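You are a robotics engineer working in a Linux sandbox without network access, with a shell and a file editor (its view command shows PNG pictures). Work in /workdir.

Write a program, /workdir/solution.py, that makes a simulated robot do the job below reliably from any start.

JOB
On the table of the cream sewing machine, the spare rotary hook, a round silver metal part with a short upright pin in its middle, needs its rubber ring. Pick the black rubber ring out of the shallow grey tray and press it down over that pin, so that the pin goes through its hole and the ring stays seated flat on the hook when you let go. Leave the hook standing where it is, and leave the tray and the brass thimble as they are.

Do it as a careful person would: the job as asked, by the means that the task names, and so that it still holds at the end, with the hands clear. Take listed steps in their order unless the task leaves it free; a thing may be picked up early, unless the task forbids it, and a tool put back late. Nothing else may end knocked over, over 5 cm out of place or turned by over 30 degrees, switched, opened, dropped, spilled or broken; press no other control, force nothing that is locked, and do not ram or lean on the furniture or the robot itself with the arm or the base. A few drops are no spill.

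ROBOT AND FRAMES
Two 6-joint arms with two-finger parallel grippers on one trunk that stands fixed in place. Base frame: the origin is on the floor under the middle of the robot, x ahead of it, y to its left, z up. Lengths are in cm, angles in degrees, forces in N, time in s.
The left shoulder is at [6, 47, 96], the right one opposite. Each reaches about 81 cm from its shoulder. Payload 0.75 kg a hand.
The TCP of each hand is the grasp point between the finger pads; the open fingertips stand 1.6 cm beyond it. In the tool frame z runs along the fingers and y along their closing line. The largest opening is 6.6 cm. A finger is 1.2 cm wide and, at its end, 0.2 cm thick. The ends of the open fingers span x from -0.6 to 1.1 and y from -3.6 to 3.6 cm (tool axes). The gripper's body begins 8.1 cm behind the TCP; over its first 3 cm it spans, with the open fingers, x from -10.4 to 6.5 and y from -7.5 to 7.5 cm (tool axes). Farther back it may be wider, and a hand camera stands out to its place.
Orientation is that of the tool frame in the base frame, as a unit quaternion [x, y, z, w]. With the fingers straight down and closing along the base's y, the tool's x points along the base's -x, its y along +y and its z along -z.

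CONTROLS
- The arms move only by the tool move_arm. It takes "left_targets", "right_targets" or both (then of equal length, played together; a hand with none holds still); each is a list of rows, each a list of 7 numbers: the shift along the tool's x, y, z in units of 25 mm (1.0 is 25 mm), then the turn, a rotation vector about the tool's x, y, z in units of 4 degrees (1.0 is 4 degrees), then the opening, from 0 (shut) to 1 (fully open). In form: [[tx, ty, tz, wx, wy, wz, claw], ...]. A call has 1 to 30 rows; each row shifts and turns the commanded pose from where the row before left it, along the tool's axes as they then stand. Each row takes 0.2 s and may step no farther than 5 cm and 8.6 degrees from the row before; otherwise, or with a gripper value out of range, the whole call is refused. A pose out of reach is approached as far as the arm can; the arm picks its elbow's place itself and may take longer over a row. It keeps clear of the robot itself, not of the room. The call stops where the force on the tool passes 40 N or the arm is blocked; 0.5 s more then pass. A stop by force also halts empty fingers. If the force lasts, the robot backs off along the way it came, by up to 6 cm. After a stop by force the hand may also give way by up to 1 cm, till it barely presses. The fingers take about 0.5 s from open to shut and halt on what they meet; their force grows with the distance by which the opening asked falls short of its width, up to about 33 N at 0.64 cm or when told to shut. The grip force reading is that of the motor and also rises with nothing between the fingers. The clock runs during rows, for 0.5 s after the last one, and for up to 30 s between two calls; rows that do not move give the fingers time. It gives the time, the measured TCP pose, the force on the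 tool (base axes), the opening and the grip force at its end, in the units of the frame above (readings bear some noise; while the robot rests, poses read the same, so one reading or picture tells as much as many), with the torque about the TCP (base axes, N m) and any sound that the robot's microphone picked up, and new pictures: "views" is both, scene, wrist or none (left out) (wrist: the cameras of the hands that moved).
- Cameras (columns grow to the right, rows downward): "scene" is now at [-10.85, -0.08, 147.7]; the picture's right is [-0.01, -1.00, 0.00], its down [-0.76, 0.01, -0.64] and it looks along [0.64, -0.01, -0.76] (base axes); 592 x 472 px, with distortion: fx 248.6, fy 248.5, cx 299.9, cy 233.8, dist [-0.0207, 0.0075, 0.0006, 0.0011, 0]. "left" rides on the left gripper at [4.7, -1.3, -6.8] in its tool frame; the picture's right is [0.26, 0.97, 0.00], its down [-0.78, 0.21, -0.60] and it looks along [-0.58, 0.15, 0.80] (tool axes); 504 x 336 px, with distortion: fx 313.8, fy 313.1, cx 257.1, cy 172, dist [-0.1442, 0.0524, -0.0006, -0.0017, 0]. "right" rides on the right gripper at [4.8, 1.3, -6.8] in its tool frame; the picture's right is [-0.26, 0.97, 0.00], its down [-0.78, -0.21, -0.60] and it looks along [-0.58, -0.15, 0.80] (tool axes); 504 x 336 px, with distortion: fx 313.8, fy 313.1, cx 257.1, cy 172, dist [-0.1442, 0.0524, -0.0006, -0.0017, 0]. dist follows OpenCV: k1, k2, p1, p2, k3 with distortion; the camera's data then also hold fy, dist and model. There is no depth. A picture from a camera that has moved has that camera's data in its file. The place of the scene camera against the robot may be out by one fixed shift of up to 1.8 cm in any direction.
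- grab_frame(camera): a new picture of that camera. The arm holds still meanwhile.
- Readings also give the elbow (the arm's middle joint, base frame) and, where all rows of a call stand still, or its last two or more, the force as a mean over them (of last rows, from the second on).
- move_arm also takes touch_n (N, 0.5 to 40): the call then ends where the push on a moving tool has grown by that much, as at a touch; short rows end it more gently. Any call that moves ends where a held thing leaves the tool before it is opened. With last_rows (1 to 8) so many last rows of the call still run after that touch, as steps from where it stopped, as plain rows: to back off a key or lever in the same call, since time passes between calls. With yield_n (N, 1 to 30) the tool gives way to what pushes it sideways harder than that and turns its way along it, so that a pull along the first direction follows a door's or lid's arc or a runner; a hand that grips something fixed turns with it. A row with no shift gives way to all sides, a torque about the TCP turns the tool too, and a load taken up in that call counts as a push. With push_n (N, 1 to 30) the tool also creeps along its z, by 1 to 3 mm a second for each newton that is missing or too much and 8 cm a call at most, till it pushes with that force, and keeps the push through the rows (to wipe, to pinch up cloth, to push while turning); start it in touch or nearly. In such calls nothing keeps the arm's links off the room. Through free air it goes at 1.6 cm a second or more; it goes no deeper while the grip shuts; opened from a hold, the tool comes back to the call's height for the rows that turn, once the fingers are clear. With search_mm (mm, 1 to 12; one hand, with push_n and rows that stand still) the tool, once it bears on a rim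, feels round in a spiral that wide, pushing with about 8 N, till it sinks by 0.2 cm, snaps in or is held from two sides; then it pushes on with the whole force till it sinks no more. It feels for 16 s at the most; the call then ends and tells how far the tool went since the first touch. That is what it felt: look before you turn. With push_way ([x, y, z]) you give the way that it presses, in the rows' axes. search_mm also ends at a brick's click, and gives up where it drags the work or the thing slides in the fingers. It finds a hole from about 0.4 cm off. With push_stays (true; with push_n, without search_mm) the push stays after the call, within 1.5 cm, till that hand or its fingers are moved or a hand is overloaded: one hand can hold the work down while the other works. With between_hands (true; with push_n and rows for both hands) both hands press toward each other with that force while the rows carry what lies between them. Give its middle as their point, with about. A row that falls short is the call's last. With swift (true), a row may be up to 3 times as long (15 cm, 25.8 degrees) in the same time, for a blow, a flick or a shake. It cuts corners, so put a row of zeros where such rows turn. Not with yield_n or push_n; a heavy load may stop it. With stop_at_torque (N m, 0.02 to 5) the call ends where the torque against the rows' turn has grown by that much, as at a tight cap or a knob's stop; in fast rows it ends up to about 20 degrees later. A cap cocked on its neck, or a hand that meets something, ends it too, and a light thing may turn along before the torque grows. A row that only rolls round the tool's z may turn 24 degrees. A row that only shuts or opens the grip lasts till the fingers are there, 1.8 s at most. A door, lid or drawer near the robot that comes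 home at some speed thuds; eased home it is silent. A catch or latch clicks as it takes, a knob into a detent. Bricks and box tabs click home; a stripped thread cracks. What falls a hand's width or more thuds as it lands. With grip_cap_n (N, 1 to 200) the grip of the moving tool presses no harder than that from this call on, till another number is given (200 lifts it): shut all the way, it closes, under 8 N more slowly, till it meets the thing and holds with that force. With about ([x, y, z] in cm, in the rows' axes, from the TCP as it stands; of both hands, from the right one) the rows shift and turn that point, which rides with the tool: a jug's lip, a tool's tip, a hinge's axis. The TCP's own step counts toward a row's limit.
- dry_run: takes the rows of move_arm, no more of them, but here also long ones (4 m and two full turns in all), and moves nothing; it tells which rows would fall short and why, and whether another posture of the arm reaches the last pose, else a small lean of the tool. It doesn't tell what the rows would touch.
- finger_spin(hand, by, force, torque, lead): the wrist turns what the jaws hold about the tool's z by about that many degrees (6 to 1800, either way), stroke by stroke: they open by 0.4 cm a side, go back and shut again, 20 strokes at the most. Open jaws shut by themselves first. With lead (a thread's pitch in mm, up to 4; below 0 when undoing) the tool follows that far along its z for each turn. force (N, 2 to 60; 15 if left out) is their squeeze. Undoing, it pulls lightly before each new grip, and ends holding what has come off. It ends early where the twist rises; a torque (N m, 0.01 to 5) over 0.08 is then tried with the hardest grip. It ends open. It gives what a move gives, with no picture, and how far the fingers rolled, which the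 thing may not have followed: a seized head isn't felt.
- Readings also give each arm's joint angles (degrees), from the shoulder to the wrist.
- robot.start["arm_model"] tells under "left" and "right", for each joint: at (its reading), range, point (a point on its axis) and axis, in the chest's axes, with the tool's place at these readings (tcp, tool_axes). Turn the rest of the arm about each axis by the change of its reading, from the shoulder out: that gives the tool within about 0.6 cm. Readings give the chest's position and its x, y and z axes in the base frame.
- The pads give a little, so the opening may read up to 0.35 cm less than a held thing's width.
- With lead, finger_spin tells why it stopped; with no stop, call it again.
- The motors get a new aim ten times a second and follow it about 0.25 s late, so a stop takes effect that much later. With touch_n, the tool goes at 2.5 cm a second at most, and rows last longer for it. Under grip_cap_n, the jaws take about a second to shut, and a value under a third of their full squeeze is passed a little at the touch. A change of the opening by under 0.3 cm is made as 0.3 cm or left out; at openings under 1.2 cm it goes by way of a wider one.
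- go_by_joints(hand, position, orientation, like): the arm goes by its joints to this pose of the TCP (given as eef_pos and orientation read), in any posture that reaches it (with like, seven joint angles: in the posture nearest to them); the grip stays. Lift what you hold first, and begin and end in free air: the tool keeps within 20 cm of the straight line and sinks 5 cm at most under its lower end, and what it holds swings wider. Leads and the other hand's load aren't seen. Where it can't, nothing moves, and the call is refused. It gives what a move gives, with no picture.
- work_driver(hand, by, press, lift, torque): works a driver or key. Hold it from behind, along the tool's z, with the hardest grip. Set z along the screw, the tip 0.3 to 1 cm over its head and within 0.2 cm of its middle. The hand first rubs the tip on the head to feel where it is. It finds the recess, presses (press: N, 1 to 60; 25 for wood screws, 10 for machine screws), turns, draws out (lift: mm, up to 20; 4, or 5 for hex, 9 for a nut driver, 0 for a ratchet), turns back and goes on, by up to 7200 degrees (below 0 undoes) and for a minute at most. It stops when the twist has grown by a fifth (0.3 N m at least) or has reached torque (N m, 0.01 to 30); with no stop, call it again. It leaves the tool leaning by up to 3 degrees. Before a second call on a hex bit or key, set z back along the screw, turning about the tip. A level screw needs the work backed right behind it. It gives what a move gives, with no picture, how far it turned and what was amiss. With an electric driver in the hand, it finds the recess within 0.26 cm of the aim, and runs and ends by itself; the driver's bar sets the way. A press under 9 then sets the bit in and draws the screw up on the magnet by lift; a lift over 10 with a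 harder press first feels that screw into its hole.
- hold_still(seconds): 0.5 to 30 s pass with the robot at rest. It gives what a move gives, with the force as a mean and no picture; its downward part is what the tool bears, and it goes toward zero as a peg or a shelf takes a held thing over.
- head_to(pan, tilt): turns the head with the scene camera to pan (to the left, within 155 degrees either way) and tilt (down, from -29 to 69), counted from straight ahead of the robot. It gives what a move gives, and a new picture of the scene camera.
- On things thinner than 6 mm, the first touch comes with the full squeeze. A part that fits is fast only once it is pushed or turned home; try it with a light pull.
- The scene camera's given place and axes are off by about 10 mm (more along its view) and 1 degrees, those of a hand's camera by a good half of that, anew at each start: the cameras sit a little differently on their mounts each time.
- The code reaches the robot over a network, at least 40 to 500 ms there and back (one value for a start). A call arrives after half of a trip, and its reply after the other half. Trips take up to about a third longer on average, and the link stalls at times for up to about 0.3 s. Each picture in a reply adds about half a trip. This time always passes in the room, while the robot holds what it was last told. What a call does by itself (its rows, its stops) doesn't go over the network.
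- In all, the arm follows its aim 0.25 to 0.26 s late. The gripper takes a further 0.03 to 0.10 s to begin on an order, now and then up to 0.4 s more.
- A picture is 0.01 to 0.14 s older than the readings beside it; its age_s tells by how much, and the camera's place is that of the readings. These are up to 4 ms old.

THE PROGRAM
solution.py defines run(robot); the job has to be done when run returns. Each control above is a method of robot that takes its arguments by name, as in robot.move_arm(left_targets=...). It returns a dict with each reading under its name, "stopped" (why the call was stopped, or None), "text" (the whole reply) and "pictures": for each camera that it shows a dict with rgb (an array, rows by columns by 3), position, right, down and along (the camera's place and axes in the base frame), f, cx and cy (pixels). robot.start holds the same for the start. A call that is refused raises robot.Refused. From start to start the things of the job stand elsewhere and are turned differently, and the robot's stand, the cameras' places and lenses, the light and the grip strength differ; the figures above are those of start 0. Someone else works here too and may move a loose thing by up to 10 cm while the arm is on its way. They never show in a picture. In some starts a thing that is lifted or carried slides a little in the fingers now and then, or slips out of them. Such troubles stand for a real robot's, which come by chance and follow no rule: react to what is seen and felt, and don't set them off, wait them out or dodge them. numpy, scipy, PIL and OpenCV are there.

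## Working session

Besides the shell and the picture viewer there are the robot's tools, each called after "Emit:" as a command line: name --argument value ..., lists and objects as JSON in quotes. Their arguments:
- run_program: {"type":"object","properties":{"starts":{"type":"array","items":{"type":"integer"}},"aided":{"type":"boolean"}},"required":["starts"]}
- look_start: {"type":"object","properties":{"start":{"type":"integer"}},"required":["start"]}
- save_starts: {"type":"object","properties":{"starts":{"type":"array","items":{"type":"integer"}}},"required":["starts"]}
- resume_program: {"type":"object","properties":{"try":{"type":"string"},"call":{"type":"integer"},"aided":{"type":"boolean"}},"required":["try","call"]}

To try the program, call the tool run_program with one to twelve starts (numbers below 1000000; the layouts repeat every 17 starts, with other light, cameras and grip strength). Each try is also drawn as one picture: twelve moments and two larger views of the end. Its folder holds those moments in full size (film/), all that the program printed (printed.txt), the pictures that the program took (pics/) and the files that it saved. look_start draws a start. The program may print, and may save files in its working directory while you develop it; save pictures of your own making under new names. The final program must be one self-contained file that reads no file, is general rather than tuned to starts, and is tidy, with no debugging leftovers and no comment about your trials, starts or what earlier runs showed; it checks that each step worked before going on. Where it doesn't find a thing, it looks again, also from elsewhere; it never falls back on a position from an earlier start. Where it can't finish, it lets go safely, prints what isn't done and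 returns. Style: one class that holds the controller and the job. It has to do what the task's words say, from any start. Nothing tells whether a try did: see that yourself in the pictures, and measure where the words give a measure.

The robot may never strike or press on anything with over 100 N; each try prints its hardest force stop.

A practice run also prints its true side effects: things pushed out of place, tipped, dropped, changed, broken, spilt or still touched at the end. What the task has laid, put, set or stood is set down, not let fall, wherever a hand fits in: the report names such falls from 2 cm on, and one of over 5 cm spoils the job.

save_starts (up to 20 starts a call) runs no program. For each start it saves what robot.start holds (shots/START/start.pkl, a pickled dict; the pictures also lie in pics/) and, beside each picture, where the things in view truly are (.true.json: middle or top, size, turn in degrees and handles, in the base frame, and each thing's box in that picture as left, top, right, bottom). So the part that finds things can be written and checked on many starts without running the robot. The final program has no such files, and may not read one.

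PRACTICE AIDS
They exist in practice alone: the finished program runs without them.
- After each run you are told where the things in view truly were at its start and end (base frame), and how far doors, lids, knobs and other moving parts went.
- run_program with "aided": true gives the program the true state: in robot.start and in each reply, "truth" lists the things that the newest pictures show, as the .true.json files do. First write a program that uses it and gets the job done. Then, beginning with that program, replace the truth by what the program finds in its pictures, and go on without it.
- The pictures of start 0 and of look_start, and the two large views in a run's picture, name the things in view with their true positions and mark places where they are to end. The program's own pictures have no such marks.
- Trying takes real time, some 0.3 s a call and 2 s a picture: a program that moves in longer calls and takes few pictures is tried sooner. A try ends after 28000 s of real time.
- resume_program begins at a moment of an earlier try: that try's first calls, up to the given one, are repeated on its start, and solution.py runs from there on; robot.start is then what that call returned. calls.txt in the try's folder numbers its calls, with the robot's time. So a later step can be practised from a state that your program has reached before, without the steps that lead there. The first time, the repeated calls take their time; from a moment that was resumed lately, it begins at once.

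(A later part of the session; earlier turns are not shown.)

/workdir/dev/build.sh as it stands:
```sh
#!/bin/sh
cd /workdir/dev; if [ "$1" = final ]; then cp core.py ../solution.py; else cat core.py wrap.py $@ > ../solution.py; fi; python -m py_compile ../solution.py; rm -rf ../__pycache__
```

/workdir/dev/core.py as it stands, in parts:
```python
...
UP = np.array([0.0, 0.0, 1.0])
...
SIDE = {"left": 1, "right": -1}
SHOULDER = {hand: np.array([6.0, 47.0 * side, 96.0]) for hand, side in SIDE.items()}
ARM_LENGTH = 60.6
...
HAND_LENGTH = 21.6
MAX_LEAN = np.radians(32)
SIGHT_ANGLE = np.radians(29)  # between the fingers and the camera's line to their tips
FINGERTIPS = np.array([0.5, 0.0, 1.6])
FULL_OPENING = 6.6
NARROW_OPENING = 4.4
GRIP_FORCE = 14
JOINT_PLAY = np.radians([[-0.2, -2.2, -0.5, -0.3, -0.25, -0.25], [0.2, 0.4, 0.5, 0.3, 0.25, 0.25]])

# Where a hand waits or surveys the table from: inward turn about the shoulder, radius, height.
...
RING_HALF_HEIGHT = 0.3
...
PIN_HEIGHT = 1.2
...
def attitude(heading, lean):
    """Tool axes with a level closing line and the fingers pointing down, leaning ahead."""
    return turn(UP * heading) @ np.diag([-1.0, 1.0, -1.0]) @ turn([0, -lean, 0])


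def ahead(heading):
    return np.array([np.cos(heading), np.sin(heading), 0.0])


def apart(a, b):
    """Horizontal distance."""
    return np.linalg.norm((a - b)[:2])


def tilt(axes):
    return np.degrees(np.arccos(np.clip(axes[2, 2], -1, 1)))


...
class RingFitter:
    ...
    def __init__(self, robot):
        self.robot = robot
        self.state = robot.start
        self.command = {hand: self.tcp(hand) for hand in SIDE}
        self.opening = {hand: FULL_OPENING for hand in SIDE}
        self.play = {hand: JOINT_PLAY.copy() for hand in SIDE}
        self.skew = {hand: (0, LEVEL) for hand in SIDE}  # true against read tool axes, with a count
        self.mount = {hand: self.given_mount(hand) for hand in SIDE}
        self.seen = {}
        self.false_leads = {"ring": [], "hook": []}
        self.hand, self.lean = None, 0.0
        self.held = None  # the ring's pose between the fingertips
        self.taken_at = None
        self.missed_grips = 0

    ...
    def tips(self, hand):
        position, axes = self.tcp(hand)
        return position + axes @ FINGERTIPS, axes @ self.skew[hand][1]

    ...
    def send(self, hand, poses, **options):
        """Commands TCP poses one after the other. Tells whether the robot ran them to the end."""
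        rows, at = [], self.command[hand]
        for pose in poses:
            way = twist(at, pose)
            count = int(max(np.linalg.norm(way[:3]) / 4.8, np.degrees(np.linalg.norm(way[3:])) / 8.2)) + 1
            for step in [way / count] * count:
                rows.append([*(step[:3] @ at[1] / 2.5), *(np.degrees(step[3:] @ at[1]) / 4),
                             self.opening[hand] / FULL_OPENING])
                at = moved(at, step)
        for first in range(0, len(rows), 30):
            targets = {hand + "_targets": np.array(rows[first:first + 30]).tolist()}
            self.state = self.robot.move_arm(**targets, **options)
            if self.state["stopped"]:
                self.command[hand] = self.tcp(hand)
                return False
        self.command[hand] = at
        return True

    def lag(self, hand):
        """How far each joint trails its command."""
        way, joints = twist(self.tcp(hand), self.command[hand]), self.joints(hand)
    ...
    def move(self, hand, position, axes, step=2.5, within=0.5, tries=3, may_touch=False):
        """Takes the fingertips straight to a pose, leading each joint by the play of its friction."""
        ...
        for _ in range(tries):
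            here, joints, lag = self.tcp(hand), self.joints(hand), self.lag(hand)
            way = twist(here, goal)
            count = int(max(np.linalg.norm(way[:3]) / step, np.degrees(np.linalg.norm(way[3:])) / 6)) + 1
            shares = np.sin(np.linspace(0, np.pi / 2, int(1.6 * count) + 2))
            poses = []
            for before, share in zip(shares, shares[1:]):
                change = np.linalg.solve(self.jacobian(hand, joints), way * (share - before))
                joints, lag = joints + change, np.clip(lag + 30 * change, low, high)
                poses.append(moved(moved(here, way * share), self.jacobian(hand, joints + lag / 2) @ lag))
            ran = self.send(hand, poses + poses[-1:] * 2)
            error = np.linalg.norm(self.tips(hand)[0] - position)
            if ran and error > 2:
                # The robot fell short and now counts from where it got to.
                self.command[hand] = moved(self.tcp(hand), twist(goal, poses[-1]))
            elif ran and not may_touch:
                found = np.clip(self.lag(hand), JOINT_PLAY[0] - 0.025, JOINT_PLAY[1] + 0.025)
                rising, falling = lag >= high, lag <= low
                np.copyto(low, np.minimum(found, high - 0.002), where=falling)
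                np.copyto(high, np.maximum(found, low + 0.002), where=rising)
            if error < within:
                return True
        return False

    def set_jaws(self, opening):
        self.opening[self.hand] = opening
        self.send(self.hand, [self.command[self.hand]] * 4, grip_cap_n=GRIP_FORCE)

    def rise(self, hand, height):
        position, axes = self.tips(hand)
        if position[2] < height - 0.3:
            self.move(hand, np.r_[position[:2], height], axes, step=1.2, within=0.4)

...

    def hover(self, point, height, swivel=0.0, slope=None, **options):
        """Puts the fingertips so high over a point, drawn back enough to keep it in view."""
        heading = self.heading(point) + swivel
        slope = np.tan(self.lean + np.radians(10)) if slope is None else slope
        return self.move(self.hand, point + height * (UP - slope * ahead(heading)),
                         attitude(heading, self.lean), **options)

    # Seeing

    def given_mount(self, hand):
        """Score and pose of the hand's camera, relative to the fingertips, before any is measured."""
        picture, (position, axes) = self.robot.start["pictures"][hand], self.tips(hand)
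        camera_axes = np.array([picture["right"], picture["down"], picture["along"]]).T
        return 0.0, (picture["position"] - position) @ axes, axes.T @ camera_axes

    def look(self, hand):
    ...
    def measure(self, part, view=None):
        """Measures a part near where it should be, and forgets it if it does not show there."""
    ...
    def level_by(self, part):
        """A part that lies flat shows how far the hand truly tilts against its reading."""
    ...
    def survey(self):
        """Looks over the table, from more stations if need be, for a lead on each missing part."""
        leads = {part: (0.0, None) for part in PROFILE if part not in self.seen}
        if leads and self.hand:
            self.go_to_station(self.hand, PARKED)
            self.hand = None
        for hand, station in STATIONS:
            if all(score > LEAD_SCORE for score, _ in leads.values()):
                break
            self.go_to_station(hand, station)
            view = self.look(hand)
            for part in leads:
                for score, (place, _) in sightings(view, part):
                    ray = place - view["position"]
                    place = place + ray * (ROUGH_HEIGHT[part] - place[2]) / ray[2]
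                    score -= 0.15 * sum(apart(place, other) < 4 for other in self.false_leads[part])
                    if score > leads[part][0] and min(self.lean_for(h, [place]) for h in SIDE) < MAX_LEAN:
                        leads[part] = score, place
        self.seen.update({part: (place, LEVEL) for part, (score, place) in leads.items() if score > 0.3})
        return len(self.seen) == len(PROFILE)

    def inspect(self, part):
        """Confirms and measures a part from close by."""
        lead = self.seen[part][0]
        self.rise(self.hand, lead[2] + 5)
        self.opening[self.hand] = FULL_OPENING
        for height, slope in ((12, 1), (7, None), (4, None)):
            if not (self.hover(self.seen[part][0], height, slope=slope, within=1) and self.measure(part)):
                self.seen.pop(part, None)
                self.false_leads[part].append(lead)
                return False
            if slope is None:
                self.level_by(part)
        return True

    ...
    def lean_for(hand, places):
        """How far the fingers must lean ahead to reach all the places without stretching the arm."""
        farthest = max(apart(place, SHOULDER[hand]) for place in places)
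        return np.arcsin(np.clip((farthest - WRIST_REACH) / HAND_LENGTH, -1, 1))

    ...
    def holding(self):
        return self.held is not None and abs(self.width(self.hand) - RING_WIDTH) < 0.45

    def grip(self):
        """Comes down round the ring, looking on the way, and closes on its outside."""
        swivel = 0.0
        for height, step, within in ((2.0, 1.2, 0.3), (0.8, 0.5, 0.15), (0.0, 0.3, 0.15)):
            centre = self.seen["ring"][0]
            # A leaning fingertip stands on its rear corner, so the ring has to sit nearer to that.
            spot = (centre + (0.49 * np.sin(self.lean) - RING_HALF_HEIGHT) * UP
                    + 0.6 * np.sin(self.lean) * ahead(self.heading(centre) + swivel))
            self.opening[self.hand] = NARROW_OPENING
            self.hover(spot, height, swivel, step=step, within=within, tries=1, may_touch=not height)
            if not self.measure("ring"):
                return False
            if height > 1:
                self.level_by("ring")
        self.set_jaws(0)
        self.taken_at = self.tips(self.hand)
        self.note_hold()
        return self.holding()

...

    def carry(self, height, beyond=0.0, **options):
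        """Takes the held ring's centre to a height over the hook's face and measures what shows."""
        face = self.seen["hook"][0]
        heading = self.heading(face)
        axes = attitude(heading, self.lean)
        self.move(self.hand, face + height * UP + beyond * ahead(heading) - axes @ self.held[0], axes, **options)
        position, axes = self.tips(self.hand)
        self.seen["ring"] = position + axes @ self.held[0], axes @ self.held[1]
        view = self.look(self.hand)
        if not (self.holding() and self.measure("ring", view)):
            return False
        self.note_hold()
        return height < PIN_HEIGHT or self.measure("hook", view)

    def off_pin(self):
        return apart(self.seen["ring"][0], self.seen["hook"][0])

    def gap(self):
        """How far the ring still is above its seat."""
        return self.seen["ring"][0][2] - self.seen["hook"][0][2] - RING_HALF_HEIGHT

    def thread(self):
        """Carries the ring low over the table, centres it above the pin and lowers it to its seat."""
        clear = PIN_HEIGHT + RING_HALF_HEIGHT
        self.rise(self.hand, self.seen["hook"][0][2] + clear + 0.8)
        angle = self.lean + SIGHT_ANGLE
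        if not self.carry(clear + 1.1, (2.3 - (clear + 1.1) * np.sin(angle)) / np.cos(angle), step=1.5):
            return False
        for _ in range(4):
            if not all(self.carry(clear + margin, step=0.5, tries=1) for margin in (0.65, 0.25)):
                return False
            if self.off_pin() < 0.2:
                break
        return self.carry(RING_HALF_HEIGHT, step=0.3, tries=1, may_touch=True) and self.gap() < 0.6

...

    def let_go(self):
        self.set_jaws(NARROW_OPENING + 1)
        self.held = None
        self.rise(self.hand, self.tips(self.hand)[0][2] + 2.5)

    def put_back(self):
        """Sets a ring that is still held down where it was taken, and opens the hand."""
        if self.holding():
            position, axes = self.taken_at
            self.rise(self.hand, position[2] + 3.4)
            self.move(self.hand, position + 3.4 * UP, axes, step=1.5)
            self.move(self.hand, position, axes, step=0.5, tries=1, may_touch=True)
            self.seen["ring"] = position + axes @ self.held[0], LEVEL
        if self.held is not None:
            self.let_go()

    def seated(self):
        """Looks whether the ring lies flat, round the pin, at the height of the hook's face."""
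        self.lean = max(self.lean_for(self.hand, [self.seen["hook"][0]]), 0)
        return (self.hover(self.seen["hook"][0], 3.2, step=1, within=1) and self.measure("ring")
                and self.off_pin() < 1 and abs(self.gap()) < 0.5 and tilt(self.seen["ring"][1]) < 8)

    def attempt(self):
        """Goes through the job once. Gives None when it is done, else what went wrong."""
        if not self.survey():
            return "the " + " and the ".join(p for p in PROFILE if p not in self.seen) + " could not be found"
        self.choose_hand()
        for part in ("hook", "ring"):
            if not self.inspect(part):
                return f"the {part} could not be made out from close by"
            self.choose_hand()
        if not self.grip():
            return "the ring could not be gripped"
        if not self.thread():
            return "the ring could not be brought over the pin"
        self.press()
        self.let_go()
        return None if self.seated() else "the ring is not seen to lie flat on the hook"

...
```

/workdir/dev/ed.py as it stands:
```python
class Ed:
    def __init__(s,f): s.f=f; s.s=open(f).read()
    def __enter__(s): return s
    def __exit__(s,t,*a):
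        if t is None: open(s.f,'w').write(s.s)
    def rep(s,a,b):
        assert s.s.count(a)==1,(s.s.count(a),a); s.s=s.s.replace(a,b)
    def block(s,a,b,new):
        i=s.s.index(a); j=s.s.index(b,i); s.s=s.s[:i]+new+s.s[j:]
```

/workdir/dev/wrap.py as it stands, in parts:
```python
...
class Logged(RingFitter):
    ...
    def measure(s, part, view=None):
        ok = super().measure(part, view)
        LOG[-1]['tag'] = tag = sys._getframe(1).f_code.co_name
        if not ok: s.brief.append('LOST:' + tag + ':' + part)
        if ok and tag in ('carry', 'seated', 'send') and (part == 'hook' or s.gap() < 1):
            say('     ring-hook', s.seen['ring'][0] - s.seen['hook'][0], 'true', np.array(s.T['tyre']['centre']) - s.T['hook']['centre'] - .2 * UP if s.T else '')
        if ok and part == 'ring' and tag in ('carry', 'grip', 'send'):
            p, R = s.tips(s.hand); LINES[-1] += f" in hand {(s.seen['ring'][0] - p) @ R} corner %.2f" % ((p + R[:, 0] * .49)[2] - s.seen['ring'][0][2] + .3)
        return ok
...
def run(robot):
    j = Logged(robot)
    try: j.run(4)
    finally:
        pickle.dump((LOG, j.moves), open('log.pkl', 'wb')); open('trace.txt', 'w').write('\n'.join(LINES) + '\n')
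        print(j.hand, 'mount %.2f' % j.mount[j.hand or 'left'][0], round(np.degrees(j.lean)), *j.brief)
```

```bash
cd /workdir/dev && cat > lagstat.py <<'E'
import pickle,sys,glob; from core import *
np.set_printoptions(precision=2,suppress=True,linewidth=200)
for d in sys.argv[1:]:
    M=pickle.load(open('/workdir/runs/'+d+'/log.pkl','rb'))[1]
    print(d)
    for hand,q0,q1,lag,pred,touch,ok,F,tcp in M:
        if pred is None or touch: continue
        dq=np.degrees(q1-q0)
        if np.degrees(pred[1])<-.3: print(' ',hand[0],'r %.0f z %.0f'%(apart(tcp[0],SHOULDER[hand]),tcp[0][2]),'dq2 %.1f'%dq[1],'q2 %.0f q4 %.0f'%tuple(np.degrees(q1[1:3])),'lag %.2f pred %.2f'%(np.degrees(lag[1]),np.degrees(pred[1])))
E
python lagstat.py 014_start13 014_start9 014_start10 014_start1 013_start0 012_start5
```

```text
014_start13
  l r 35 z 98 dq2 -15.2 q2 2 q4 103 lag -0.94 pred -2.20
  r r 35 z 98 dq2 -8.6 q2 2 q4 103 lag -1.00 pred -2.20
  r r 28 z 100 dq2 -13.4 q2 -11 q4 114 lag -1.00 pred -1.00
  l r 48 z 87 dq2 -23.5 q2 23 q4 97 lag -1.51 pred -0.94
  l r 64 z 77 dq2 -5.6 q2 56 q4 59 lag -2.16 pred -1.51
  l r 65 z 78 dq2 -3.3 q2 59 q4 50 lag -2.36 pred -2.16
  l r 62 z 79 dq2 -9.3 q2 49 q4 68 lag -2.02 pred -2.36
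  l r 62 z 79 dq2 -2.5 q2 49 q4 67 lag -2.18 pred -2.02
  l r 60 z 82 dq2 -2.4 q2 50 q4 59 lag -2.26 pred -2.18
  l r 28 z 100 dq2 -60.3 q2 -11 q4 114 lag -0.81 pred -2.26
014_start9
  l r 34 z 98 dq2 -5.4 q2 2 q4 103 lag -1.05 pred -2.20
  r r 27 z 100 dq2 -33.8 q2 -12 q4 115 lag -0.40 pred -2.20
  l r 46 z 80 dq2 -0.1 q2 29 q4 103 lag -1.49 pred -1.05
  l r 49 z 87 dq2 -3.8 q2 25 q4 92 lag -1.48 pred -1.49
  l r 62 z 76 dq2 -0.3 q2 57 q4 57 lag -2.08 pred -1.48
  l r 63 z 78 dq2 -3.2 q2 59 q4 49 lag -2.62 pred -2.08
  l r 49 z 79 dq2 -27.8 q2 31 q4 101 lag -1.54 pred -2.62
  l r 48 z 78 dq2 -0.5 q2 32 q4 102 lag -1.47 pred -1.54
  l r 49 z 79 dq2 -3.3 q2 32 q4 102 lag -1.59 pred -1.47
  l r 48 z 82 dq2 -3.2 q2 37 q4 82 lag -1.89 pred -1.59
  l r 28 z 100 dq2 -47.4 q2 -10 q4 113 lag -0.52 pred -1.89
014_start10
  l r 35 z 98 dq2 -10.1 q2 2 q4 103 lag -1.10 pred -2.20
  r r 35 z 98 dq2 -8.1 q2 2 q4 103 lag -1.05 pred -2.20
  l r 28 z 100 dq2 -13.9 q2 -11 q4 114 lag -0.85 pred -1.10
  r r 51 z 87 dq2 -9.6 q2 25 q4 95 lag -1.65 pred -1.05
  r r 62 z 78 dq2 -2.9 q2 56 q4 54 lag -2.24 pred -1.65
  r r 57 z 79 dq2 -12.5 q2 44 q4 77 lag -1.76 pred -2.24
  r r 56 z 78 dq2 -0.5 q2 43 q4 79 lag -1.99 pred -1.76
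  r r 55 z 79 dq2 -2.9 q2 42 q4 80 lag -1.90 pred -1.99
  r r 55 z 82 dq2 -1.9 q2 50 q4 57 lag -2.23 pred -1.90
  r r 28 z 100 dq2 -62.4 q2 -12 q4 115 lag -0.62 pred -2.23
014_start1
  r r 27 z 100 dq2 -42.5 q2 -12 q4 115 lag -0.51 pred -2.20
  l r 26 z 89 dq2 -10.9 q2 -8 q4 134 lag -0.98 pred -2.20
  l r 42 z 87 dq2 -1.5 q2 19 q4 103 lag -1.22 pred -0.81
  l r 54 z 77 dq2 -2.5 q2 50 q4 67 lag -2.25 pred -0.98
  l r 54 z 78 dq2 -1.4 q2 48 q4 68 lag -2.12 pred -2.25
  l r 40 z 79 dq2 -22.8 q2 25 q4 111 lag -1.54 pred -2.12
  l r 39 z 78 dq2 -0.9 q2 25 q4 114 lag -1.41 pred -1.54
  l r 38 z 79 dq2 -3.6 q2 24 q4 114 lag -1.48 pred -1.41
  l r 38 z 80 dq2 -2.1 q2 22 q4 115 lag -1.69 pred -1.48
  l r 38 z 82 dq2 -4.0 q2 18 q4 115 lag -1.37 pred -1.69
  l r 28 z 100 dq2 -31.3 q2 -13 q4 116 lag -0.68 pred -1.37Traceback (most recent call last):
  File "/workdir/dev/lagstat.py", line 4, in <module>
    M=pickle.load(open('/workdir/runs/'+d+'/log.pkl','rb'))[1]
                  ~~~~^^^^^^^^^^^^^^^^^^^^^^^^^^^^^^^^^^^^
FileNotFoundError: [Errno 2] No such file or directory: '/workdir/runs/013_start0/log.pkl'
```

```bash
cd /workdir/dev && cat > lagfit.py <<'E'
import pickle,sys,glob; from core import *
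np.set_printoptions(precision=3,suppress=True,linewidth=200)
R=[]
for f in sorted(sum([glob.glob('/workdir/runs/%s*/log.pkl'%p) for p in sys.argv[1:]],[])):
    M=pickle.load(open(f,'rb'))[1]
    for hand,q0,q1,lag,pred,touch,ok,F,tcp in M:
        if pred is None or touch or not ok: continue
        R.append((np.degrees(q1-q0),np.degrees(q1),np.degrees(lag),np.degrees(pred),apart(tcp[0],SHOULDER[hand]),SIDE[hand]))
dq,q,lag,pred,r,side=[np.array(x) for x in zip(*R)]
for j in range(6):
    for s in (-1,1):
        m=(dq[:,j]*s>1)&(abs(lag[:,j])<4)
        out=[]
        for name,X in (('const',[]),('q2',[q[m,1]]),('r',[r[m]]),('q2,r',[q[m,1],r[m]])):
            A=np.array([np.ones(m.sum())]+X).T; c=np.linalg.lstsq(A,lag[m,j],rcond=None)[0]
            out.append(f'{name} {c} sd {np.std(lag[m,j]-A@c):.2f}')
        print(j,s,m.sum(),' | '.join(out),'pred sd %.2f'%np.sqrt(np.mean((lag-pred)[m,j]**2)))
E
python lagfit.py 014 012
```

```text
0 -1 59 const [-0.032] sd 0.57 | q2 [-0.068  0.003] sd 0.57 | r [ 0.173 -0.005] sd 0.57 | q2,r [ 4.008  0.064 -0.12 ] sd 0.29 pred sd 0.45
0 1 55 const [0.057] sd 0.30 | q2 [-0.007  0.005] sd 0.29 | r [-0.347  0.01 ] sd 0.28 | q2,r [-0.866 -0.009  0.026] sd 0.28 pred sd 0.47
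1 -1 115 const [-1.327] sd 0.84 | q2 [-0.774 -0.028] sd 0.51 | r [ 0.733 -0.049] sd 0.57 | q2,r [-2.127 -0.049  0.042] sd 0.49 pred sd 0.77
1 1 92 const [0.428] sd 0.26 | q2 [ 0.628 -0.006] sd 0.23 | r [ 0.777 -0.007] sd 0.24 | q2,r [-0.131 -0.019  0.024] sd 0.21 pred sd 0.18
2 -1 77 const [-0.282] sd 0.34 | q2 [-0.55   0.007] sd 0.31 | r [-0.798  0.01 ] sd 0.32 | q2,r [-0.308  0.011 -0.007] sd 0.31 pred sd 0.42
2 1 91 const [0.272] sd 0.37 | q2 [0.203 0.006] sd 0.35 | r [-0.127  0.011] sd 0.36 | q2,r [ 0.288  0.007 -0.003] sd 0.35 pred sd 0.37
3 -1 24 const [0.394] sd 1.02 | q2 [0.203 0.005] sd 1.01 | r [ 0.568 -0.003] sd 1.02 | q2,r [ 1.67   0.029 -0.046] sd 0.96 pred sd 1.30
3 1 24 const [-0.063] sd 1.20 | q2 [-0.084  0.001] sd 1.20 | r [ 0.024 -0.002] sd 1.20 | q2,r [ 4.004  0.068 -0.122] sd 1.17 pred sd 1.20
4 -1 96 const [-0.336] sd 0.46 | q2 [-0.204 -0.006] sd 0.44 | r [ 0.099 -0.01 ] sd 0.44 | q2,r [-0.301 -0.007  0.003] sd 0.44 pred sd 0.49
4 1 107 const [0.054] sd 0.31 | q2 [ 0.241 -0.007] sd 0.26 | r [ 0.615 -0.012] sd 0.27 | q2,r [ 0.106 -0.009  0.004] sd 0.26 pred sd 0.35
5 -1 45 const [-0.26] sd 0.74 | q2 [-0.136 -0.007] sd 0.72 | r [ 0.306 -0.013] sd 0.72 | q2,r [-0.395 -0.012  0.008] sd 0.72 pred sd 0.62
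5 1 28 const [0.086] sd 0.72 | q2 [-0.546  0.017] sd 0.61 | r [-1.599  0.032] sd 0.59 | q2,r [-2.16  -0.012  0.052] sd 0.58 pred sd 0.85
```

```bash
cd /workdir/dev && python lagfit.py 014
```

```text
0 -1 18 const [-0.069] sd 0.21 | q2 [-0.034 -0.004] sd 0.20 | r [ 0.191 -0.007] sd 0.20 | q2,r [ 0.164 -0.    -0.006] sd 0.20 pred sd 0.25
0 1 16 const [0.08] sd 0.14 | q2 [0.006 0.004] sd 0.12 | r [-0.239  0.008] sd 0.12 | q2,r [-0.053  0.003  0.002] sd 0.11 pred sd 0.13
1 -1 39 const [-1.369] sd 0.74 | q2 [-0.827 -0.026] sd 0.37 | r [ 0.727 -0.048] sd 0.41 | q2,r [-1.485 -0.036  0.02 ] sd 0.37 pred sd 0.84
1 1 28 const [0.43] sd 0.20 | q2 [ 0.545 -0.003] sd 0.20 | r [ 0.523 -0.002] sd 0.20 | q2,r [-0.208 -0.014  0.022] sd 0.19 pred sd 0.18
2 -1 28 const [-0.333] sd 0.32 | q2 [-0.474  0.003] sd 0.32 | r [-0.606  0.005] sd 0.32 | q2,r [-0.32   0.005 -0.005] sd 0.32 pred sd 0.33
2 1 29 const [0.286] sd 0.26 | q2 [0.259 0.002] sd 0.25 | r [0.25  0.001] sd 0.26 | q2,r [ 1.885  0.027 -0.049] sd 0.21 pred sd 0.23
3 -1 8 const [0.362] sd 0.45 | q2 [0.137 0.006] sd 0.43 | r [0.088 0.006] sd 0.44 | q2,r [ 2.353  0.048 -0.074] sd 0.36 pred sd 0.66
3 1 8 const [0.301] sd 0.51 | q2 [ 0.462 -0.006] sd 0.50 | r [ 0.754 -0.009] sd 0.50 | q2,r [-1.557 -0.037  0.06 ] sd 0.49 pred sd 0.54
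4 -1 26 const [-0.251] sd 0.29 | q2 [-0.164 -0.004] sd 0.28 | r [-0.019 -0.005] sd 0.28 | q2,r [-0.772 -0.013  0.019] sd 0.27 pred sd 0.28
4 1 37 const [-0.005] sd 0.31 | q2 [ 0.192 -0.006] sd 0.28 | r [ 0.575 -0.012] sd 0.28 | q2,r [ 0.478 -0.002 -0.009] sd 0.28 pred sd 0.36
5 -1 17 const [-0.181] sd 0.39 | q2 [-0.16  -0.001] sd 0.39 | r [-0.071 -0.003] sd 0.39 | q2,r [ 1.357  0.023 -0.045] sd 0.39 pred sd 0.50
5 1 9 const [-0.061] sd 0.22 | q2 [-0.515  0.011] sd 0.17 | r [-0.851  0.015] sd 0.18 | q2,r [-0.417  0.013 -0.004] sd 0.17 pred sd 0.32
```

```bash
cd /workdir/dev && cp core.py core_v014.py && cat > e1.py <<'E'
from ed import Ed
with Ed('core.py') as e:
    e.rep('''JOINT_PLAY = np.radians([[-0.2, -2.2, -0.5, -0.3, -0.25, -0.25], [0.2, 0.4, 0.5, 0.3, 0.25, 0.25]])
''','''SWIVELS = np.radians([0, 45, -45, 80, -80])

# How far a joint trails its command when it runs down and up. Lifting the shoulder takes more
# the farther the arm is out.
JOINT_PLAY = np.radians([[-0.2, -0.85, -0.5, -0.3, -0.25, -0.25], [0.2, 0.45, 0.4, 0.3, 0.2, 0.25]])
JOINT_SAG = np.array([0, -0.025, 0, 0, 0, 0])
''')
    e.rep('''                joints, lag = joints + change, np.clip(lag + 30 * change, low, high)
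''','''                joints = joints + change
                sag = JOINT_SAG * joints
                lag = np.clip(lag + 30 * change, low + sag, high)
''')
    e.rep('''                found = np.clip(self.lag(hand), JOINT_PLAY[0] - 0.025, JOINT_PLAY[1] + 0.025)
                rising, falling = lag >= high, lag <= low
                np.copyto(low, np.minimum(found, high - 0.002), where=falling)
''','''                found = np.clip(self.lag(hand), JOINT_PLAY[0] + sag - 0.025, JOINT_PLAY[1] + 0.025)
                rising, falling = lag >= high, lag <= low + sag
                np.copyto(low, np.minimum(found - sag, high - 0.002), where=falling)
''')
    e.rep('''min(self.lean_for(h, [place]) for h in SIDE) < MAX_LEAN:''','''min(apart(place, SHOULDER[h]) for h in SIDE) < FULL_REACH:''')
    e.rep('''MAX_LEAN = np.radians(32)
''','''MAX_LEAN = np.radians(32)
FULL_REACH = ARM_LENGTH + HAND_LENGTH * np.sin(MAX_LEAN)
''')
    e.block('    def hover(self','    # Seeing','''    def above(self, point, height, swivel=0.0, slope=None):
        """The fingertips' pose so high over a point, drawn back enough to keep it in view."""
        heading = self.heading(point) + swivel
        slope = np.tan(self.lean + np.radians(10)) if slope is None else slope
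        return point + height * (UP - slope * ahead(heading)), attitude(heading, self.lean)

''')
    e.rep('''            if not (self.hover(self.seen[part][0], height, slope=slope, within=1) and self.measure(part)):
''','''            pose = self.above(self.seen[part][0], height, slope=slope)
            if not (self.move(self.hand, *pose, within=1) and self.measure(part)):
''')
    e.block('    def grip(self','    def carry(self','''    def swivel(self):
        """Turns the hand so that both fingers meet the ring at one height and miss its neighbours."""
        (ring, axes), hook = self.seen["ring"], self.seen["hook"][0]
        if tilt(axes) > 10:
            way = axes[:, 2]
        elif 1 < apart(ring, hook) < 5.5:
            way = hook - ring
        else:
            way = ring - SHOULDER[self.hand]
        angle = np.arctan2(way[1], way[0]) - self.heading(ring) + SWIVELS[self.missed_grips % len(SWIVELS)]
        return (angle + np.pi / 2) % np.pi - np.pi / 2

    def grip_pose(self, height, swivel):
        """A leaning fingertip stands on its rear corner, so the ring has to sit nearer to that."""
        centre, share = self.seen["ring"][0], np.sin(self.lean)
        spot = centre + 0.6 * share * ahead(self.heading(centre) + swivel)
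        return self.above(spot + (0.49 * share - RING_HALF_HEIGHT) * UP, height, swivel)

    def straddle(self):
        """Comes down with a finger on either side of the ring, looking after every step."""
        swivel = self.swivel()
        self.opening[self.hand] = NARROW_OPENING
        for height, step, aside, above in ((2.0, 1.2, 1.0, 1.0), (0.8, 0.5, 0.45, 0.5), (0, 0.3, 0.3, 0.15)):
            for _ in range(3):
                self.move(self.hand, *self.grip_pose(height, swivel), step, tries=1, may_touch=not height)
                if not self.measure("ring"):
                    return False
                if height > 1:
                    self.level_by("ring")
                miss = self.tips(self.hand)[0] - self.grip_pose(height, swivel)[0]
                if np.linalg.norm(miss[:2]) < aside and miss[2] < above:
                    break
            else:
                self.missed_grips += 1
                return False
        return True

    def grip(self):
        """Closes on the outside of the ring and tells whether the opening fits it."""
        if self.rest is None or tilt(self.seen["ring"][1]) < 10:
            self.rest = self.seen["ring"][0]
        self.set_jaws(0)
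        self.note_hold()
        self.missed_grips = 0 if self.holding() else self.missed_grips + 1
        return self.holding()

    def note_hold(self):
        """Notes how the ring sits in the fingers; if it is askew, the hand will lean to level it."""
        (position, axes), ring = self.tips(self.hand), self.seen["ring"]
        self.held = (ring[0] - position) @ axes, axes.T @ ring[1]
        if tilt(ring[1]) > 10:
            x, _, z = -self.held[1][:, 2]
            least = max(self.lean_for(self.hand, [self.seen["hook"][0]]), -MAX_LEAN / 2)
            self.lean = min(max(np.arctan2(x, z), least), MAX_LEAN)

    def bring(self, place, **options):
        """Takes the held ring's centre to a place."""
        axes = attitude(self.heading(place), self.lean)
        self.move(self.hand, place - axes @ self.held[0], axes, **options)
        position, axes = self.tips(self.hand)
        self.seen["ring"] = position + axes @ self.held[0], axes @ self.held[1]

''')
    e.rep('''        heading = self.heading(face)
        axes = attitude(heading, self.lean)
        self.move(self.hand, face + height * UP + beyond * ahead(heading) - axes @ self.held[0], axes, **options)
        position, axes = self.tips(self.hand)
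        self.seen["ring"] = position + axes @ self.held[0], axes @ self.held[1]
''','''        self.bring(face + height * UP + beyond * ahead(self.heading(face)), **options)
''')
    e.block('''            if self.off_pin() < 0.2:''','    def let_go','''            if self.off_pin() < 0.22:
                if not self.carry(RING_HALF_HEIGHT, step=0.3, tries=1, may_touch=True):
                    return False
                if self.gap() < PIN_HEIGHT - 0.45:
                    return True
        return False

    def press(self):
        """Presses straight down by commanding the soft arm below the seat, then takes the load off."""
        position, axes = self.command[self.hand]
        depth = PRESS_DEPTH + max(self.gap(), 0)
        self.send(self.hand, [(position - share * depth * UP, axes) for share in (0.3, 0.7, 1, 1, 1)])
        position, axes = self.tips(self.hand)
        self.move(self.hand, position + 0.08 * UP, axes, tries=1, may_touch=True)

''')
    e.rep('''GRIP_FORCE = 14
''','''GRIP_FORCE = 14
PRESS_DEPTH = 0.75
''')
    e.block('    def put_back(self','    def attempt','''    def put_back(self):
        """Sets a ring that is still held down where it lay, and opens the hand."""
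        if self.holding():
            self.rise(self.hand, self.seen["ring"][0][2] + 1 if "ring" in self.seen else self.rest[2] + 3.4)
            self.bring(self.rest + 3.4 * UP, step=1.5)
            self.bring(self.rest, step=0.5, tries=1, may_touch=True)
        if self.held is not None:
            if not self.holding():
                self.seen.pop("ring", None)
            self.let_go()

    def seated(self):
        """Looks whether the ring lies flat, round the pin, at the height of the hook's face."""
        self.move(self.hand, *self.above(self.seen["hook"][0], 3.2), step=1, within=1)
        return (self.measure("ring") and self.off_pin() < 1 and abs(self.gap()) < 0.75
                and tilt(self.seen["ring"][1]) < 8)

''')
    e.rep('''            self.rise(self.hand, self.seen["ring"][0][2] + 1 if "ring" in self.seen else self.rest[2] + 3.4)
''','''            self.rise(self.hand, self.rest[2] + 3.4)
''')
    e.rep('''        if not self.grip():
''','''        if not (self.straddle() and self.grip()):
''')
    e.rep('''        self.taken_at = None
''','''        self.rest = None  # where it last lay flat
''')
    e.rep('''            self.state = self.robot.move_arm(**targets, **options)
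            if self.state["stopped"]:
                self.command[hand] = self.tcp(hand)
                return False
''','''            try:
                self.state = self.robot.move_arm(**targets, **options)
                stopped = self.state["stopped"]
            except self.robot.Refused:
                stopped = True
            if stopped:
                self.command[hand] = self.tcp(hand)
                return False
''')
with Ed('wrap.py') as e:
    e.rep("tag in ('carry', 'grip', 'send')","tag in ('carry', 'straddle', 'send')")
    e.rep("round(np.degrees(j.lean)),","round(np.degrees(j.lean)), 'Fmax %.0f' % max(np.linalg.norm(m[7]) for m in j.moves),")
E
python e1.py && ./build.sh && grep -n "hover" core.py
```

```text
(no output)
```

Emit:
run_program --starts '[2,3,4,6,7,8,11,12]' --aided true

```text
start 2: the program ran to its end; ended at 85 s after 44 calls; force stops 0; side effects: none; picture: runs/015_start2/film.png
truly, at the start (base frame, cm): new winder tyre middle [49.0, 11.4, 73.7], turned -90.0 degrees; new rotary hook middle [39.7, 20.7, 74.4], turned -158.0 degrees; new thimble middle [42.0, -4.6, 74.0], turned -90.0 degrees; label tray middle [49.0, 11.4, 73.5], turned 0.0 degrees; coverstitch machine needle bar middle [67.0, -10.0, 88.6], slid to 0.0 (shut 0.0, open 2.4); coverstitch machine presser foot middle [67.0, -8.5, 86.3], slid to 1.2 (shut 0.0, open 1.2); coverstitch machine feed dog middle [67.0, -9.9, 81.6], slid to 0.0 (shut -0.6, open 0.6); coverstitch machine first tension knob middle [76.0, -14.1, 100.5], turned to 90.0 degrees (shut 0.0, open 180.0)
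truly, at the end (base frame, cm): new winder tyre middle [39.6, 20.9, 74.9], turned -89.0 degrees; new rotary hook middle [39.7, 20.9, 74.4], turned -159.0 degrees; label tray middle [49.1, 11.4, 73.5], turned 0.0 degrees; new thimble middle [42.0, -4.6, 74.0], turned -90.0 degrees
truly, parts that move: coverstitch machine needle bar slides from 0 (shut) to 24 (open) mm: 0 at the start, 0 to 0 on the way, 0 at the end; coverstitch machine presser foot slides from 0 (shut) to 12 (open) mm: 12 at the start, 12 to 12 on the way, 12 at the end; coverstitch machine feed dog slides from -6 (shut) to 6 (open) mm: 0 at the start, 0 to 0 on the way, 0 at the end; coverstitch machine first tension knob turns from 0 (shut) to 180 (open) degrees: 90 at the start, 90 to 90 on the way, 90 at the end
Done: the ring is seated on the hook.
left mount 0.98 -11 Fmax 29 [None]

start 3: the program ran to its end; ended at 88 s after 43 calls; force stops 0; side effects: none; picture: runs/015_start3/film.png
truly, at the start (base frame, cm): new winder tyre middle [44.0, 3.3, 73.7], turned -90.0 degrees; new rotary hook middle [31.2, 14.8, 74.4], turned -137.0 degrees; coverstitch machine foot lifter middle [59.9, -6.3, 92.2], turned to 70.0 degrees (shut 0.0, open 70.0); new thimble middle [37.0, -12.7, 74.0], turned -90.0 degrees; label tray middle [44.0, 3.3, 73.5], turned 0.0 degrees; coverstitch machine presser foot middle [62.0, -13.5, 86.3], slid to 1.2 (shut 0.0, open 1.2)
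truly, at the end (base frame, cm): new winder tyre middle [31.4, 14.6, 74.9], turned -92.0 degrees; new rotary hook middle [31.3, 14.6, 74.4], turned -137.0 degrees; new thimble middle [37.0, -12.7, 74.0], turned -90.0 degrees; coverstitch machine needle bar middle [62.0, -15.0, 88.6], slid to 0.0 (shut 0.0, open 2.4); coverstitch machine presser foot middle [62.0, -13.5, 86.3], slid to 1.2 (shut 0.0, open 1.2); coverstitch machine foot lifter middle [59.9, -6.3, 92.2], turned to 70.0 degrees (shut 0.0, open 70.0); label tray middle [44.0, 3.3, 73.5], turned 0.0 degrees; coverstitch machine first tension knob middle [71.0, -19.1, 100.5], turned to 90.0 degrees (shut 0.0, open 180.0)
truly, parts that move: coverstitch machine foot lifter turns from 0 (shut) to 70 (open) degrees: 70 at the start, 70 to 70 on the way, 70 at the end; coverstitch machine presser foot slides from 0 (shut) to 12 (open) mm: 12 at the start, 12 to 12 on the way, 12 at the end; coverstitch machine looper cover turns from 0 (shut) to 85 (open) degrees: 0 at the start, 0 to 0 on the way, 0 at the end; coverstitch machine needle bar slides from 0 (shut) to 24 (open) mm: 0 at the start, 0 to 0 on the way, 0 at the end; coverstitch machine first tension knob turns from 0 (shut) to 180 (open) degrees: 90 at the start, 90 to 90 on the way, 90 at the end
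Done: the ring is seated on the hook.
left mount 0.94 5 Fmax 26 [None]

start 4: the program ran to its end; ended at 73 s after 43 calls; force stops 0; side effects: none; picture: runs/015_start4/film.png
truly, at the start (base frame, cm): new winder tyre middle [49.0, 5.6, 73.7], turned -90.0 degrees; new rotary hook middle [37.4, 14.9, 74.4], turned -119.0 degrees; new thimble middle [42.0, -10.4, 74.0], turned -90.0 degrees; coverstitch machine foot lifter middle [64.9, -6.3, 92.2], turned to 70.0 degrees (shut 0.0, open 70.0); label tray middle [49.0, 5.6, 73.5], turned 0.0 degrees; coverstitch machine needle bar middle [67.0, -15.0, 88.6], slid to 0.0 (shut 0.0, open 2.4); coverstitch machine presser foot middle [67.0, -13.5, 86.3], slid to 1.2 (shut 0.0, open 1.2)
truly, at the end (base frame, cm): new winder tyre middle [37.6, 14.9, 74.9], turned -92.0 degrees; new rotary hook middle [37.6, 14.8, 74.4], turned -120.0 degrees; new thimble middle [42.0, -10.4, 74.0], turned -90.0 degrees; label tray middle [49.0, 5.6, 73.5], turned 0.0 degrees; coverstitch machine presser foot middle [67.0, -13.5, 86.3], slid to 1.2 (shut 0.0, open 1.2); coverstitch machine foot lifter middle [64.9, -6.3, 92.2], turned to 70.0 degrees (shut 0.0, open 70.0)
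truly, parts that move: coverstitch machine foot lifter turns from 0 (shut) to 70 (open) degrees: 70 at the start, 70 to 70 on the way, 70 at the end; coverstitch machine needle bar slides from 0 (shut) to 24 (open) mm: 0 at the start, 0 to 0 on the way, 0 at the end; coverstitch machine presser foot slides from 0 (shut) to 12 (open) mm: 12 at the start, 12 to 12 on the way, 12 at the end; coverstitch machine feed dog slides from -6 (shut) to 6 (open) mm: 0 at the start, 0 to 0 on the way, 0 at the end; coverstitch machine looper cover turns from 0 (shut) to 85 (open) degrees: 0 at the start, 0 to 0 on the way, 0 at the end
Done: the ring is seated on the hook.
left mount 0.94 10 Fmax 24 [None]

start 6: the program ran to its end; ended at 102 s after 57 calls; force stops 0; side effects: none; picture: runs/015_start6/film.png
truly, at the start (base frame, cm): new winder tyre middle [46.8, 0.0, 73.7], turned -90.0 degrees; new rotary hook middle [36.7, 4.3, 74.4], turned -95.0 degrees; new thimble middle [39.8, -16.0, 74.0], turned -90.0 degrees; label tray middle [46.8, 0.0, 73.5], turned 0.0 degrees; coverstitch machine foot lifter middle [69.9, -1.3, 92.2], turned to 70.0 degrees (shut 0.0, open 70.0); coverstitch machine needle bar middle [72.0, -10.0, 88.6], slid to 0.0 (shut 0.0, open 2.4); coverstitch machine presser foot middle [72.0, -8.5, 86.3], slid to 1.2 (shut 0.0, open 1.2)
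truly, at the end (base frame, cm): new winder tyre middle [36.8, 4.4, 74.9], turned -95.0 degrees; new rotary hook middle [36.9, 4.2, 74.4], turned -94.0 degrees; new thimble middle [39.8, -16.0, 74.0], turned -90.0 degrees; label tray middle [46.9, 0.1, 73.5], turned 0.0 degrees
truly, parts that move: coverstitch machine foot lifter turns from 0 (shut) to 70 (open) degrees: 70 at the start, 70 to 70 on the way, 70 at the end; coverstitch machine needle bar slides from 0 (shut) to 24 (open) mm: 0 at the start, 0 to 0 on the way, 0 at the end; coverstitch machine presser foot slides from 0 (shut) to 12 (open) mm: 12 at the start, 12 to 12 on the way, 12 at the end; coverstitch machine first tension knob turns from 0 (shut) to 180 (open) degrees: 90 at the start, 90 to 90 on the way, 90 at the end; coverstitch machine looper cover turns from 0 (shut) to 85 (open) degrees: 0 at the start, 0 to 0 on the way, 0 at the end
Done: the ring is seated on the hook.
left mount 0.97 16 Fmax 29 LOST:inspect:hook [the hook could not be made out from close by] [None]

start 7: the program ran to its end; ended at 80 s after 47 calls; force stops 0; side effects: none; picture: runs/015_start7/film.png
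truly, at the start (base frame, cm): new winder tyre middle [49.0, 20.8, 73.7], turned -90.0 degrees; new rotary hook middle [33.7, 19.7, 74.4], turned 155.0 degrees; new thimble middle [42.0, 4.8, 74.0], turned -90.0 degrees; label tray middle [49.0, 20.8, 73.5], turned 0.0 degrees
truly, at the end (base frame, cm): new winder tyre middle [34.1, 19.5, 74.9], turned -106.0 degrees; new rotary hook middle [33.9, 19.5, 74.4], turned 153.0 degrees; label tray middle [49.0, 20.8, 73.5], turned 0.0 degrees; new thimble middle [42.0, 4.8, 74.0], turned -90.0 degrees
truly, parts that move: coverstitch machine looper cover turns from 0 (shut) to 85 (open) degrees: 0 at the start, 0 to 0 on the way, 0 at the end
Done: the ring is seated on the hook.
left mount 0.93 0 Fmax 23 [None]

start 8: the program ran to its end; ended at 75 s after 47 calls; force stops 0; side effects: none; picture: runs/015_start8/film.png
truly, at the start (base frame, cm): new winder tyre middle [49.0, 4.8, 73.7], turned -90.0 degrees; new rotary hook middle [37.9, 15.5, 74.4], turned 124.0 degrees; new thimble middle [42.0, -11.2, 74.0], turned -90.0 degrees; coverstitch machine foot lifter middle [64.9, -6.3, 92.2], turned to 70.0 degrees (shut 0.0, open 70.0); label tray middle [49.0, 4.8, 73.5], turned 0.0 degrees; coverstitch machine needle bar middle [67.0, -15.0, 88.6], slid to 0.0 (shut 0.0, open 2.4); coverstitch machine presser foot middle [67.0, -13.5, 86.3], slid to 1.2 (shut 0.0, open 1.2); coverstitch machine feed dog middle [67.0, -14.9, 81.6], slid to 0.0 (shut -0.6, open 0.6); coverstitch machine first tension knob middle [76.0, -19.1, 100.5], turned to 90.0 degrees (shut 0.0, open 180.0)
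truly, at the end (base frame, cm): new winder tyre middle [38.3, 15.4, 74.9], turned -90.0 degrees; new rotary hook middle [38.3, 15.3, 74.4], turned 123.0 degrees; new thimble middle [42.0, -11.2, 74.0], turned -90.0 degrees; label tray middle [48.9, 4.8, 73.5], turned 0.0 degrees; coverstitch machine presser foot middle [67.0, -13.5, 86.3], slid to 1.2 (shut 0.0, open 1.2); coverstitch machine foot lifter middle [64.9, -6.3, 92.2], turned to 70.0 degrees (shut 0.0, open 70.0)
truly, parts that move: coverstitch machine foot lifter turns from 0 (shut) to 70 (open) degrees: 70 at the start, 70 to 70 on the way, 70 at the end; coverstitch machine needle bar slides from 0 (shut) to 24 (open) mm: 0 at the start, 0 to 0 on the way, 0 at the end; coverstitch machine presser foot slides from 0 (shut) to 12 (open) mm: 12 at the start, 12 to 12 on the way, 12 at the end; coverstitch machine feed dog slides from -6 (shut) to 6 (open) mm: 0 at the start, 0 to 0 on the way, 0 at the end; coverstitch machine first tension knob turns from 0 (shut) to 180 (open) degrees: 90 at the start, 90 to 90 on the way, 90 at the end
Done: the ring is seated on the hook.
left mount 0.99 12 Fmax 29 [None]

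start 11: the program ran to its end; ended at 136 s after 74 calls; force stops 0; side effects: none; picture: runs/015_start11/film.png
truly, at the start (base frame, cm): new winder tyre middle [50.9, 5.0, 73.7], turned -90.0 degrees; new rotary hook middle [42.5, 2.7, 74.4], turned -159.0 degrees; label tray middle [50.9, 5.0, 73.5], turned 0.0 degrees; coverstitch machine foot lifter middle [69.9, 3.7, 92.2], turned to 70.0 degrees (shut 0.0, open 70.0); new thimble middle [43.9, -11.0, 74.0], turned -90.0 degrees; coverstitch machine presser foot middle [72.0, -3.5, 86.3], slid to 1.2 (shut 0.0, open 1.2); coverstitch machine needle bar middle [72.0, -5.0, 88.6], slid to 0.0 (shut 0.0, open 2.4)
truly, at the end (base frame, cm): new winder tyre middle [42.3, 2.3, 74.9], turned -130.0 degrees; new rotary hook middle [42.4, 2.4, 74.4], turned -159.0 degrees; new thimble middle [43.9, -11.0, 74.0], turned -90.0 degrees; label tray middle [50.9, 4.9, 73.5], turned 0.0 degrees
truly, parts that move: coverstitch machine foot lifter turns from 0 (shut) to 70 (open) degrees: 70 at the start, 70 to 70 on the way, 70 at the end; coverstitch machine presser foot slides from 0 (shut) to 12 (open) mm: 12 at the start, 12 to 12 on the way, 12 at the end; coverstitch machine needle bar slides from 0 (shut) to 24 (open) mm: 0 at the start, 0 to 0 on the way, 0 at the end; coverstitch machine feed dog slides from -6 (shut) to 6 (open) mm: 0 at the start, 0 to 0 on the way, 0 at the end; coverstitch machine first tension knob turns from 0 (shut) to 180 (open) degrees: 90 at the start, 90 to 90 on the way, 90 at the end; coverstitch machine looper cover turns from 0 (shut) to 85 (open) degrees: 0 at the start, 0 to 0 on the way, 0 at the end; coverstitch machine second tension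 knob turns from 0 (shut) to 180 (open) degrees: 90 at the start, 90 to 90 on the way, 90 at the end
Done: the ring is seated on the hook.
left mount 0.91 14 Fmax 27 STOP:stopped in row 6 (left ha [the ring could not be brought over the pin] [None]

start 12: the program ran to its end; ended at 170 s after 92 calls; force stops 0; side effects: none; picture: runs/015_start12/film.png
truly, at the start (base frame, cm): new winder tyre middle [53.0, -5.0, 73.7], turned -90.0 degrees; new rotary hook middle [31.5, -2.9, 74.4], turned -100.0 degrees; new thimble middle [46.0, -21.0, 74.0], turned -90.0 degrees; coverstitch machine needle bar middle [67.0, -15.0, 88.6], slid to 0.0 (shut 0.0, open 2.4); coverstitch machine presser foot middle [67.0, -13.5, 86.3], slid to 1.2 (shut 0.0, open 1.2); coverstitch machine foot lifter middle [64.9, -6.3, 92.2], turned to 70.0 degrees (shut 0.0, open 70.0); coverstitch machine feed dog middle [67.0, -14.9, 81.6], slid to 0.0 (shut -0.6, open 0.6); coverstitch machine first tension knob middle [76.0, -19.1, 100.5], turned to 90.0 degrees (shut 0.0, open 180.0); label tray middle [53.0, -5.0, 73.5], turned 0.0 degrees; coverstitch machine looper cover middle [79.0, -22.2, 77.2], turned to 0.0 degrees (shut 0.0, open 85.0)
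truly, at the end (base frame, cm): new winder tyre middle [31.8, -2.8, 74.9], turned -39.0 degrees; new rotary hook middle [31.7, -2.6, 74.4], turned -100.0 degrees; new thimble middle [46.0, -21.0, 74.0], turned -90.0 degrees; label tray middle [53.0, -5.1, 73.5], turned 0.0 degrees; coverstitch machine presser foot middle [67.0, -13.5, 86.3], slid to 1.2 (shut 0.0, open 1.2); coverstitch machine foot lifter middle [64.9, -6.3, 92.2], turned to 70.0 degrees (shut 0.0, open 70.0)
truly, parts that move: coverstitch machine needle bar slides from 0 (shut) to 24 (open) mm: 0 at the start, 0 to 0 on the way, 0 at the end; coverstitch machine presser foot slides from 0 (shut) to 12 (open) mm: 12 at the start, 12 to 12 on the way, 12 at the end; coverstitch machine foot lifter turns from 0 (shut) to 70 (open) degrees: 70 at the start, 70 to 70 on the way, 70 at the end; coverstitch machine feed dog slides from -6 (shut) to 6 (open) mm: 0 at the start, 0 to 0 on the way, 0 at the end; coverstitch machine first tension knob turns from 0 (shut) to 180 (open) degrees: 90 at the start, 90 to 90 on the way, 90 at the end; coverstitch machine looper cover turns from 0 (shut) to 85 (open) degrees: 0 at the start, 0 to 0 on the way, 0 at the end; coverstitch machine stitch dial turns from 0 (shut) to 140 (open) degrees: 70 at the start, 70 to 70 on the way, 70 at the end
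Done: the ring is seated on the hook.
right mount 0.97 32 Fmax 30 STOP:stopped in row 4 (right h [the ring could not be brought over the pin] [None]
```

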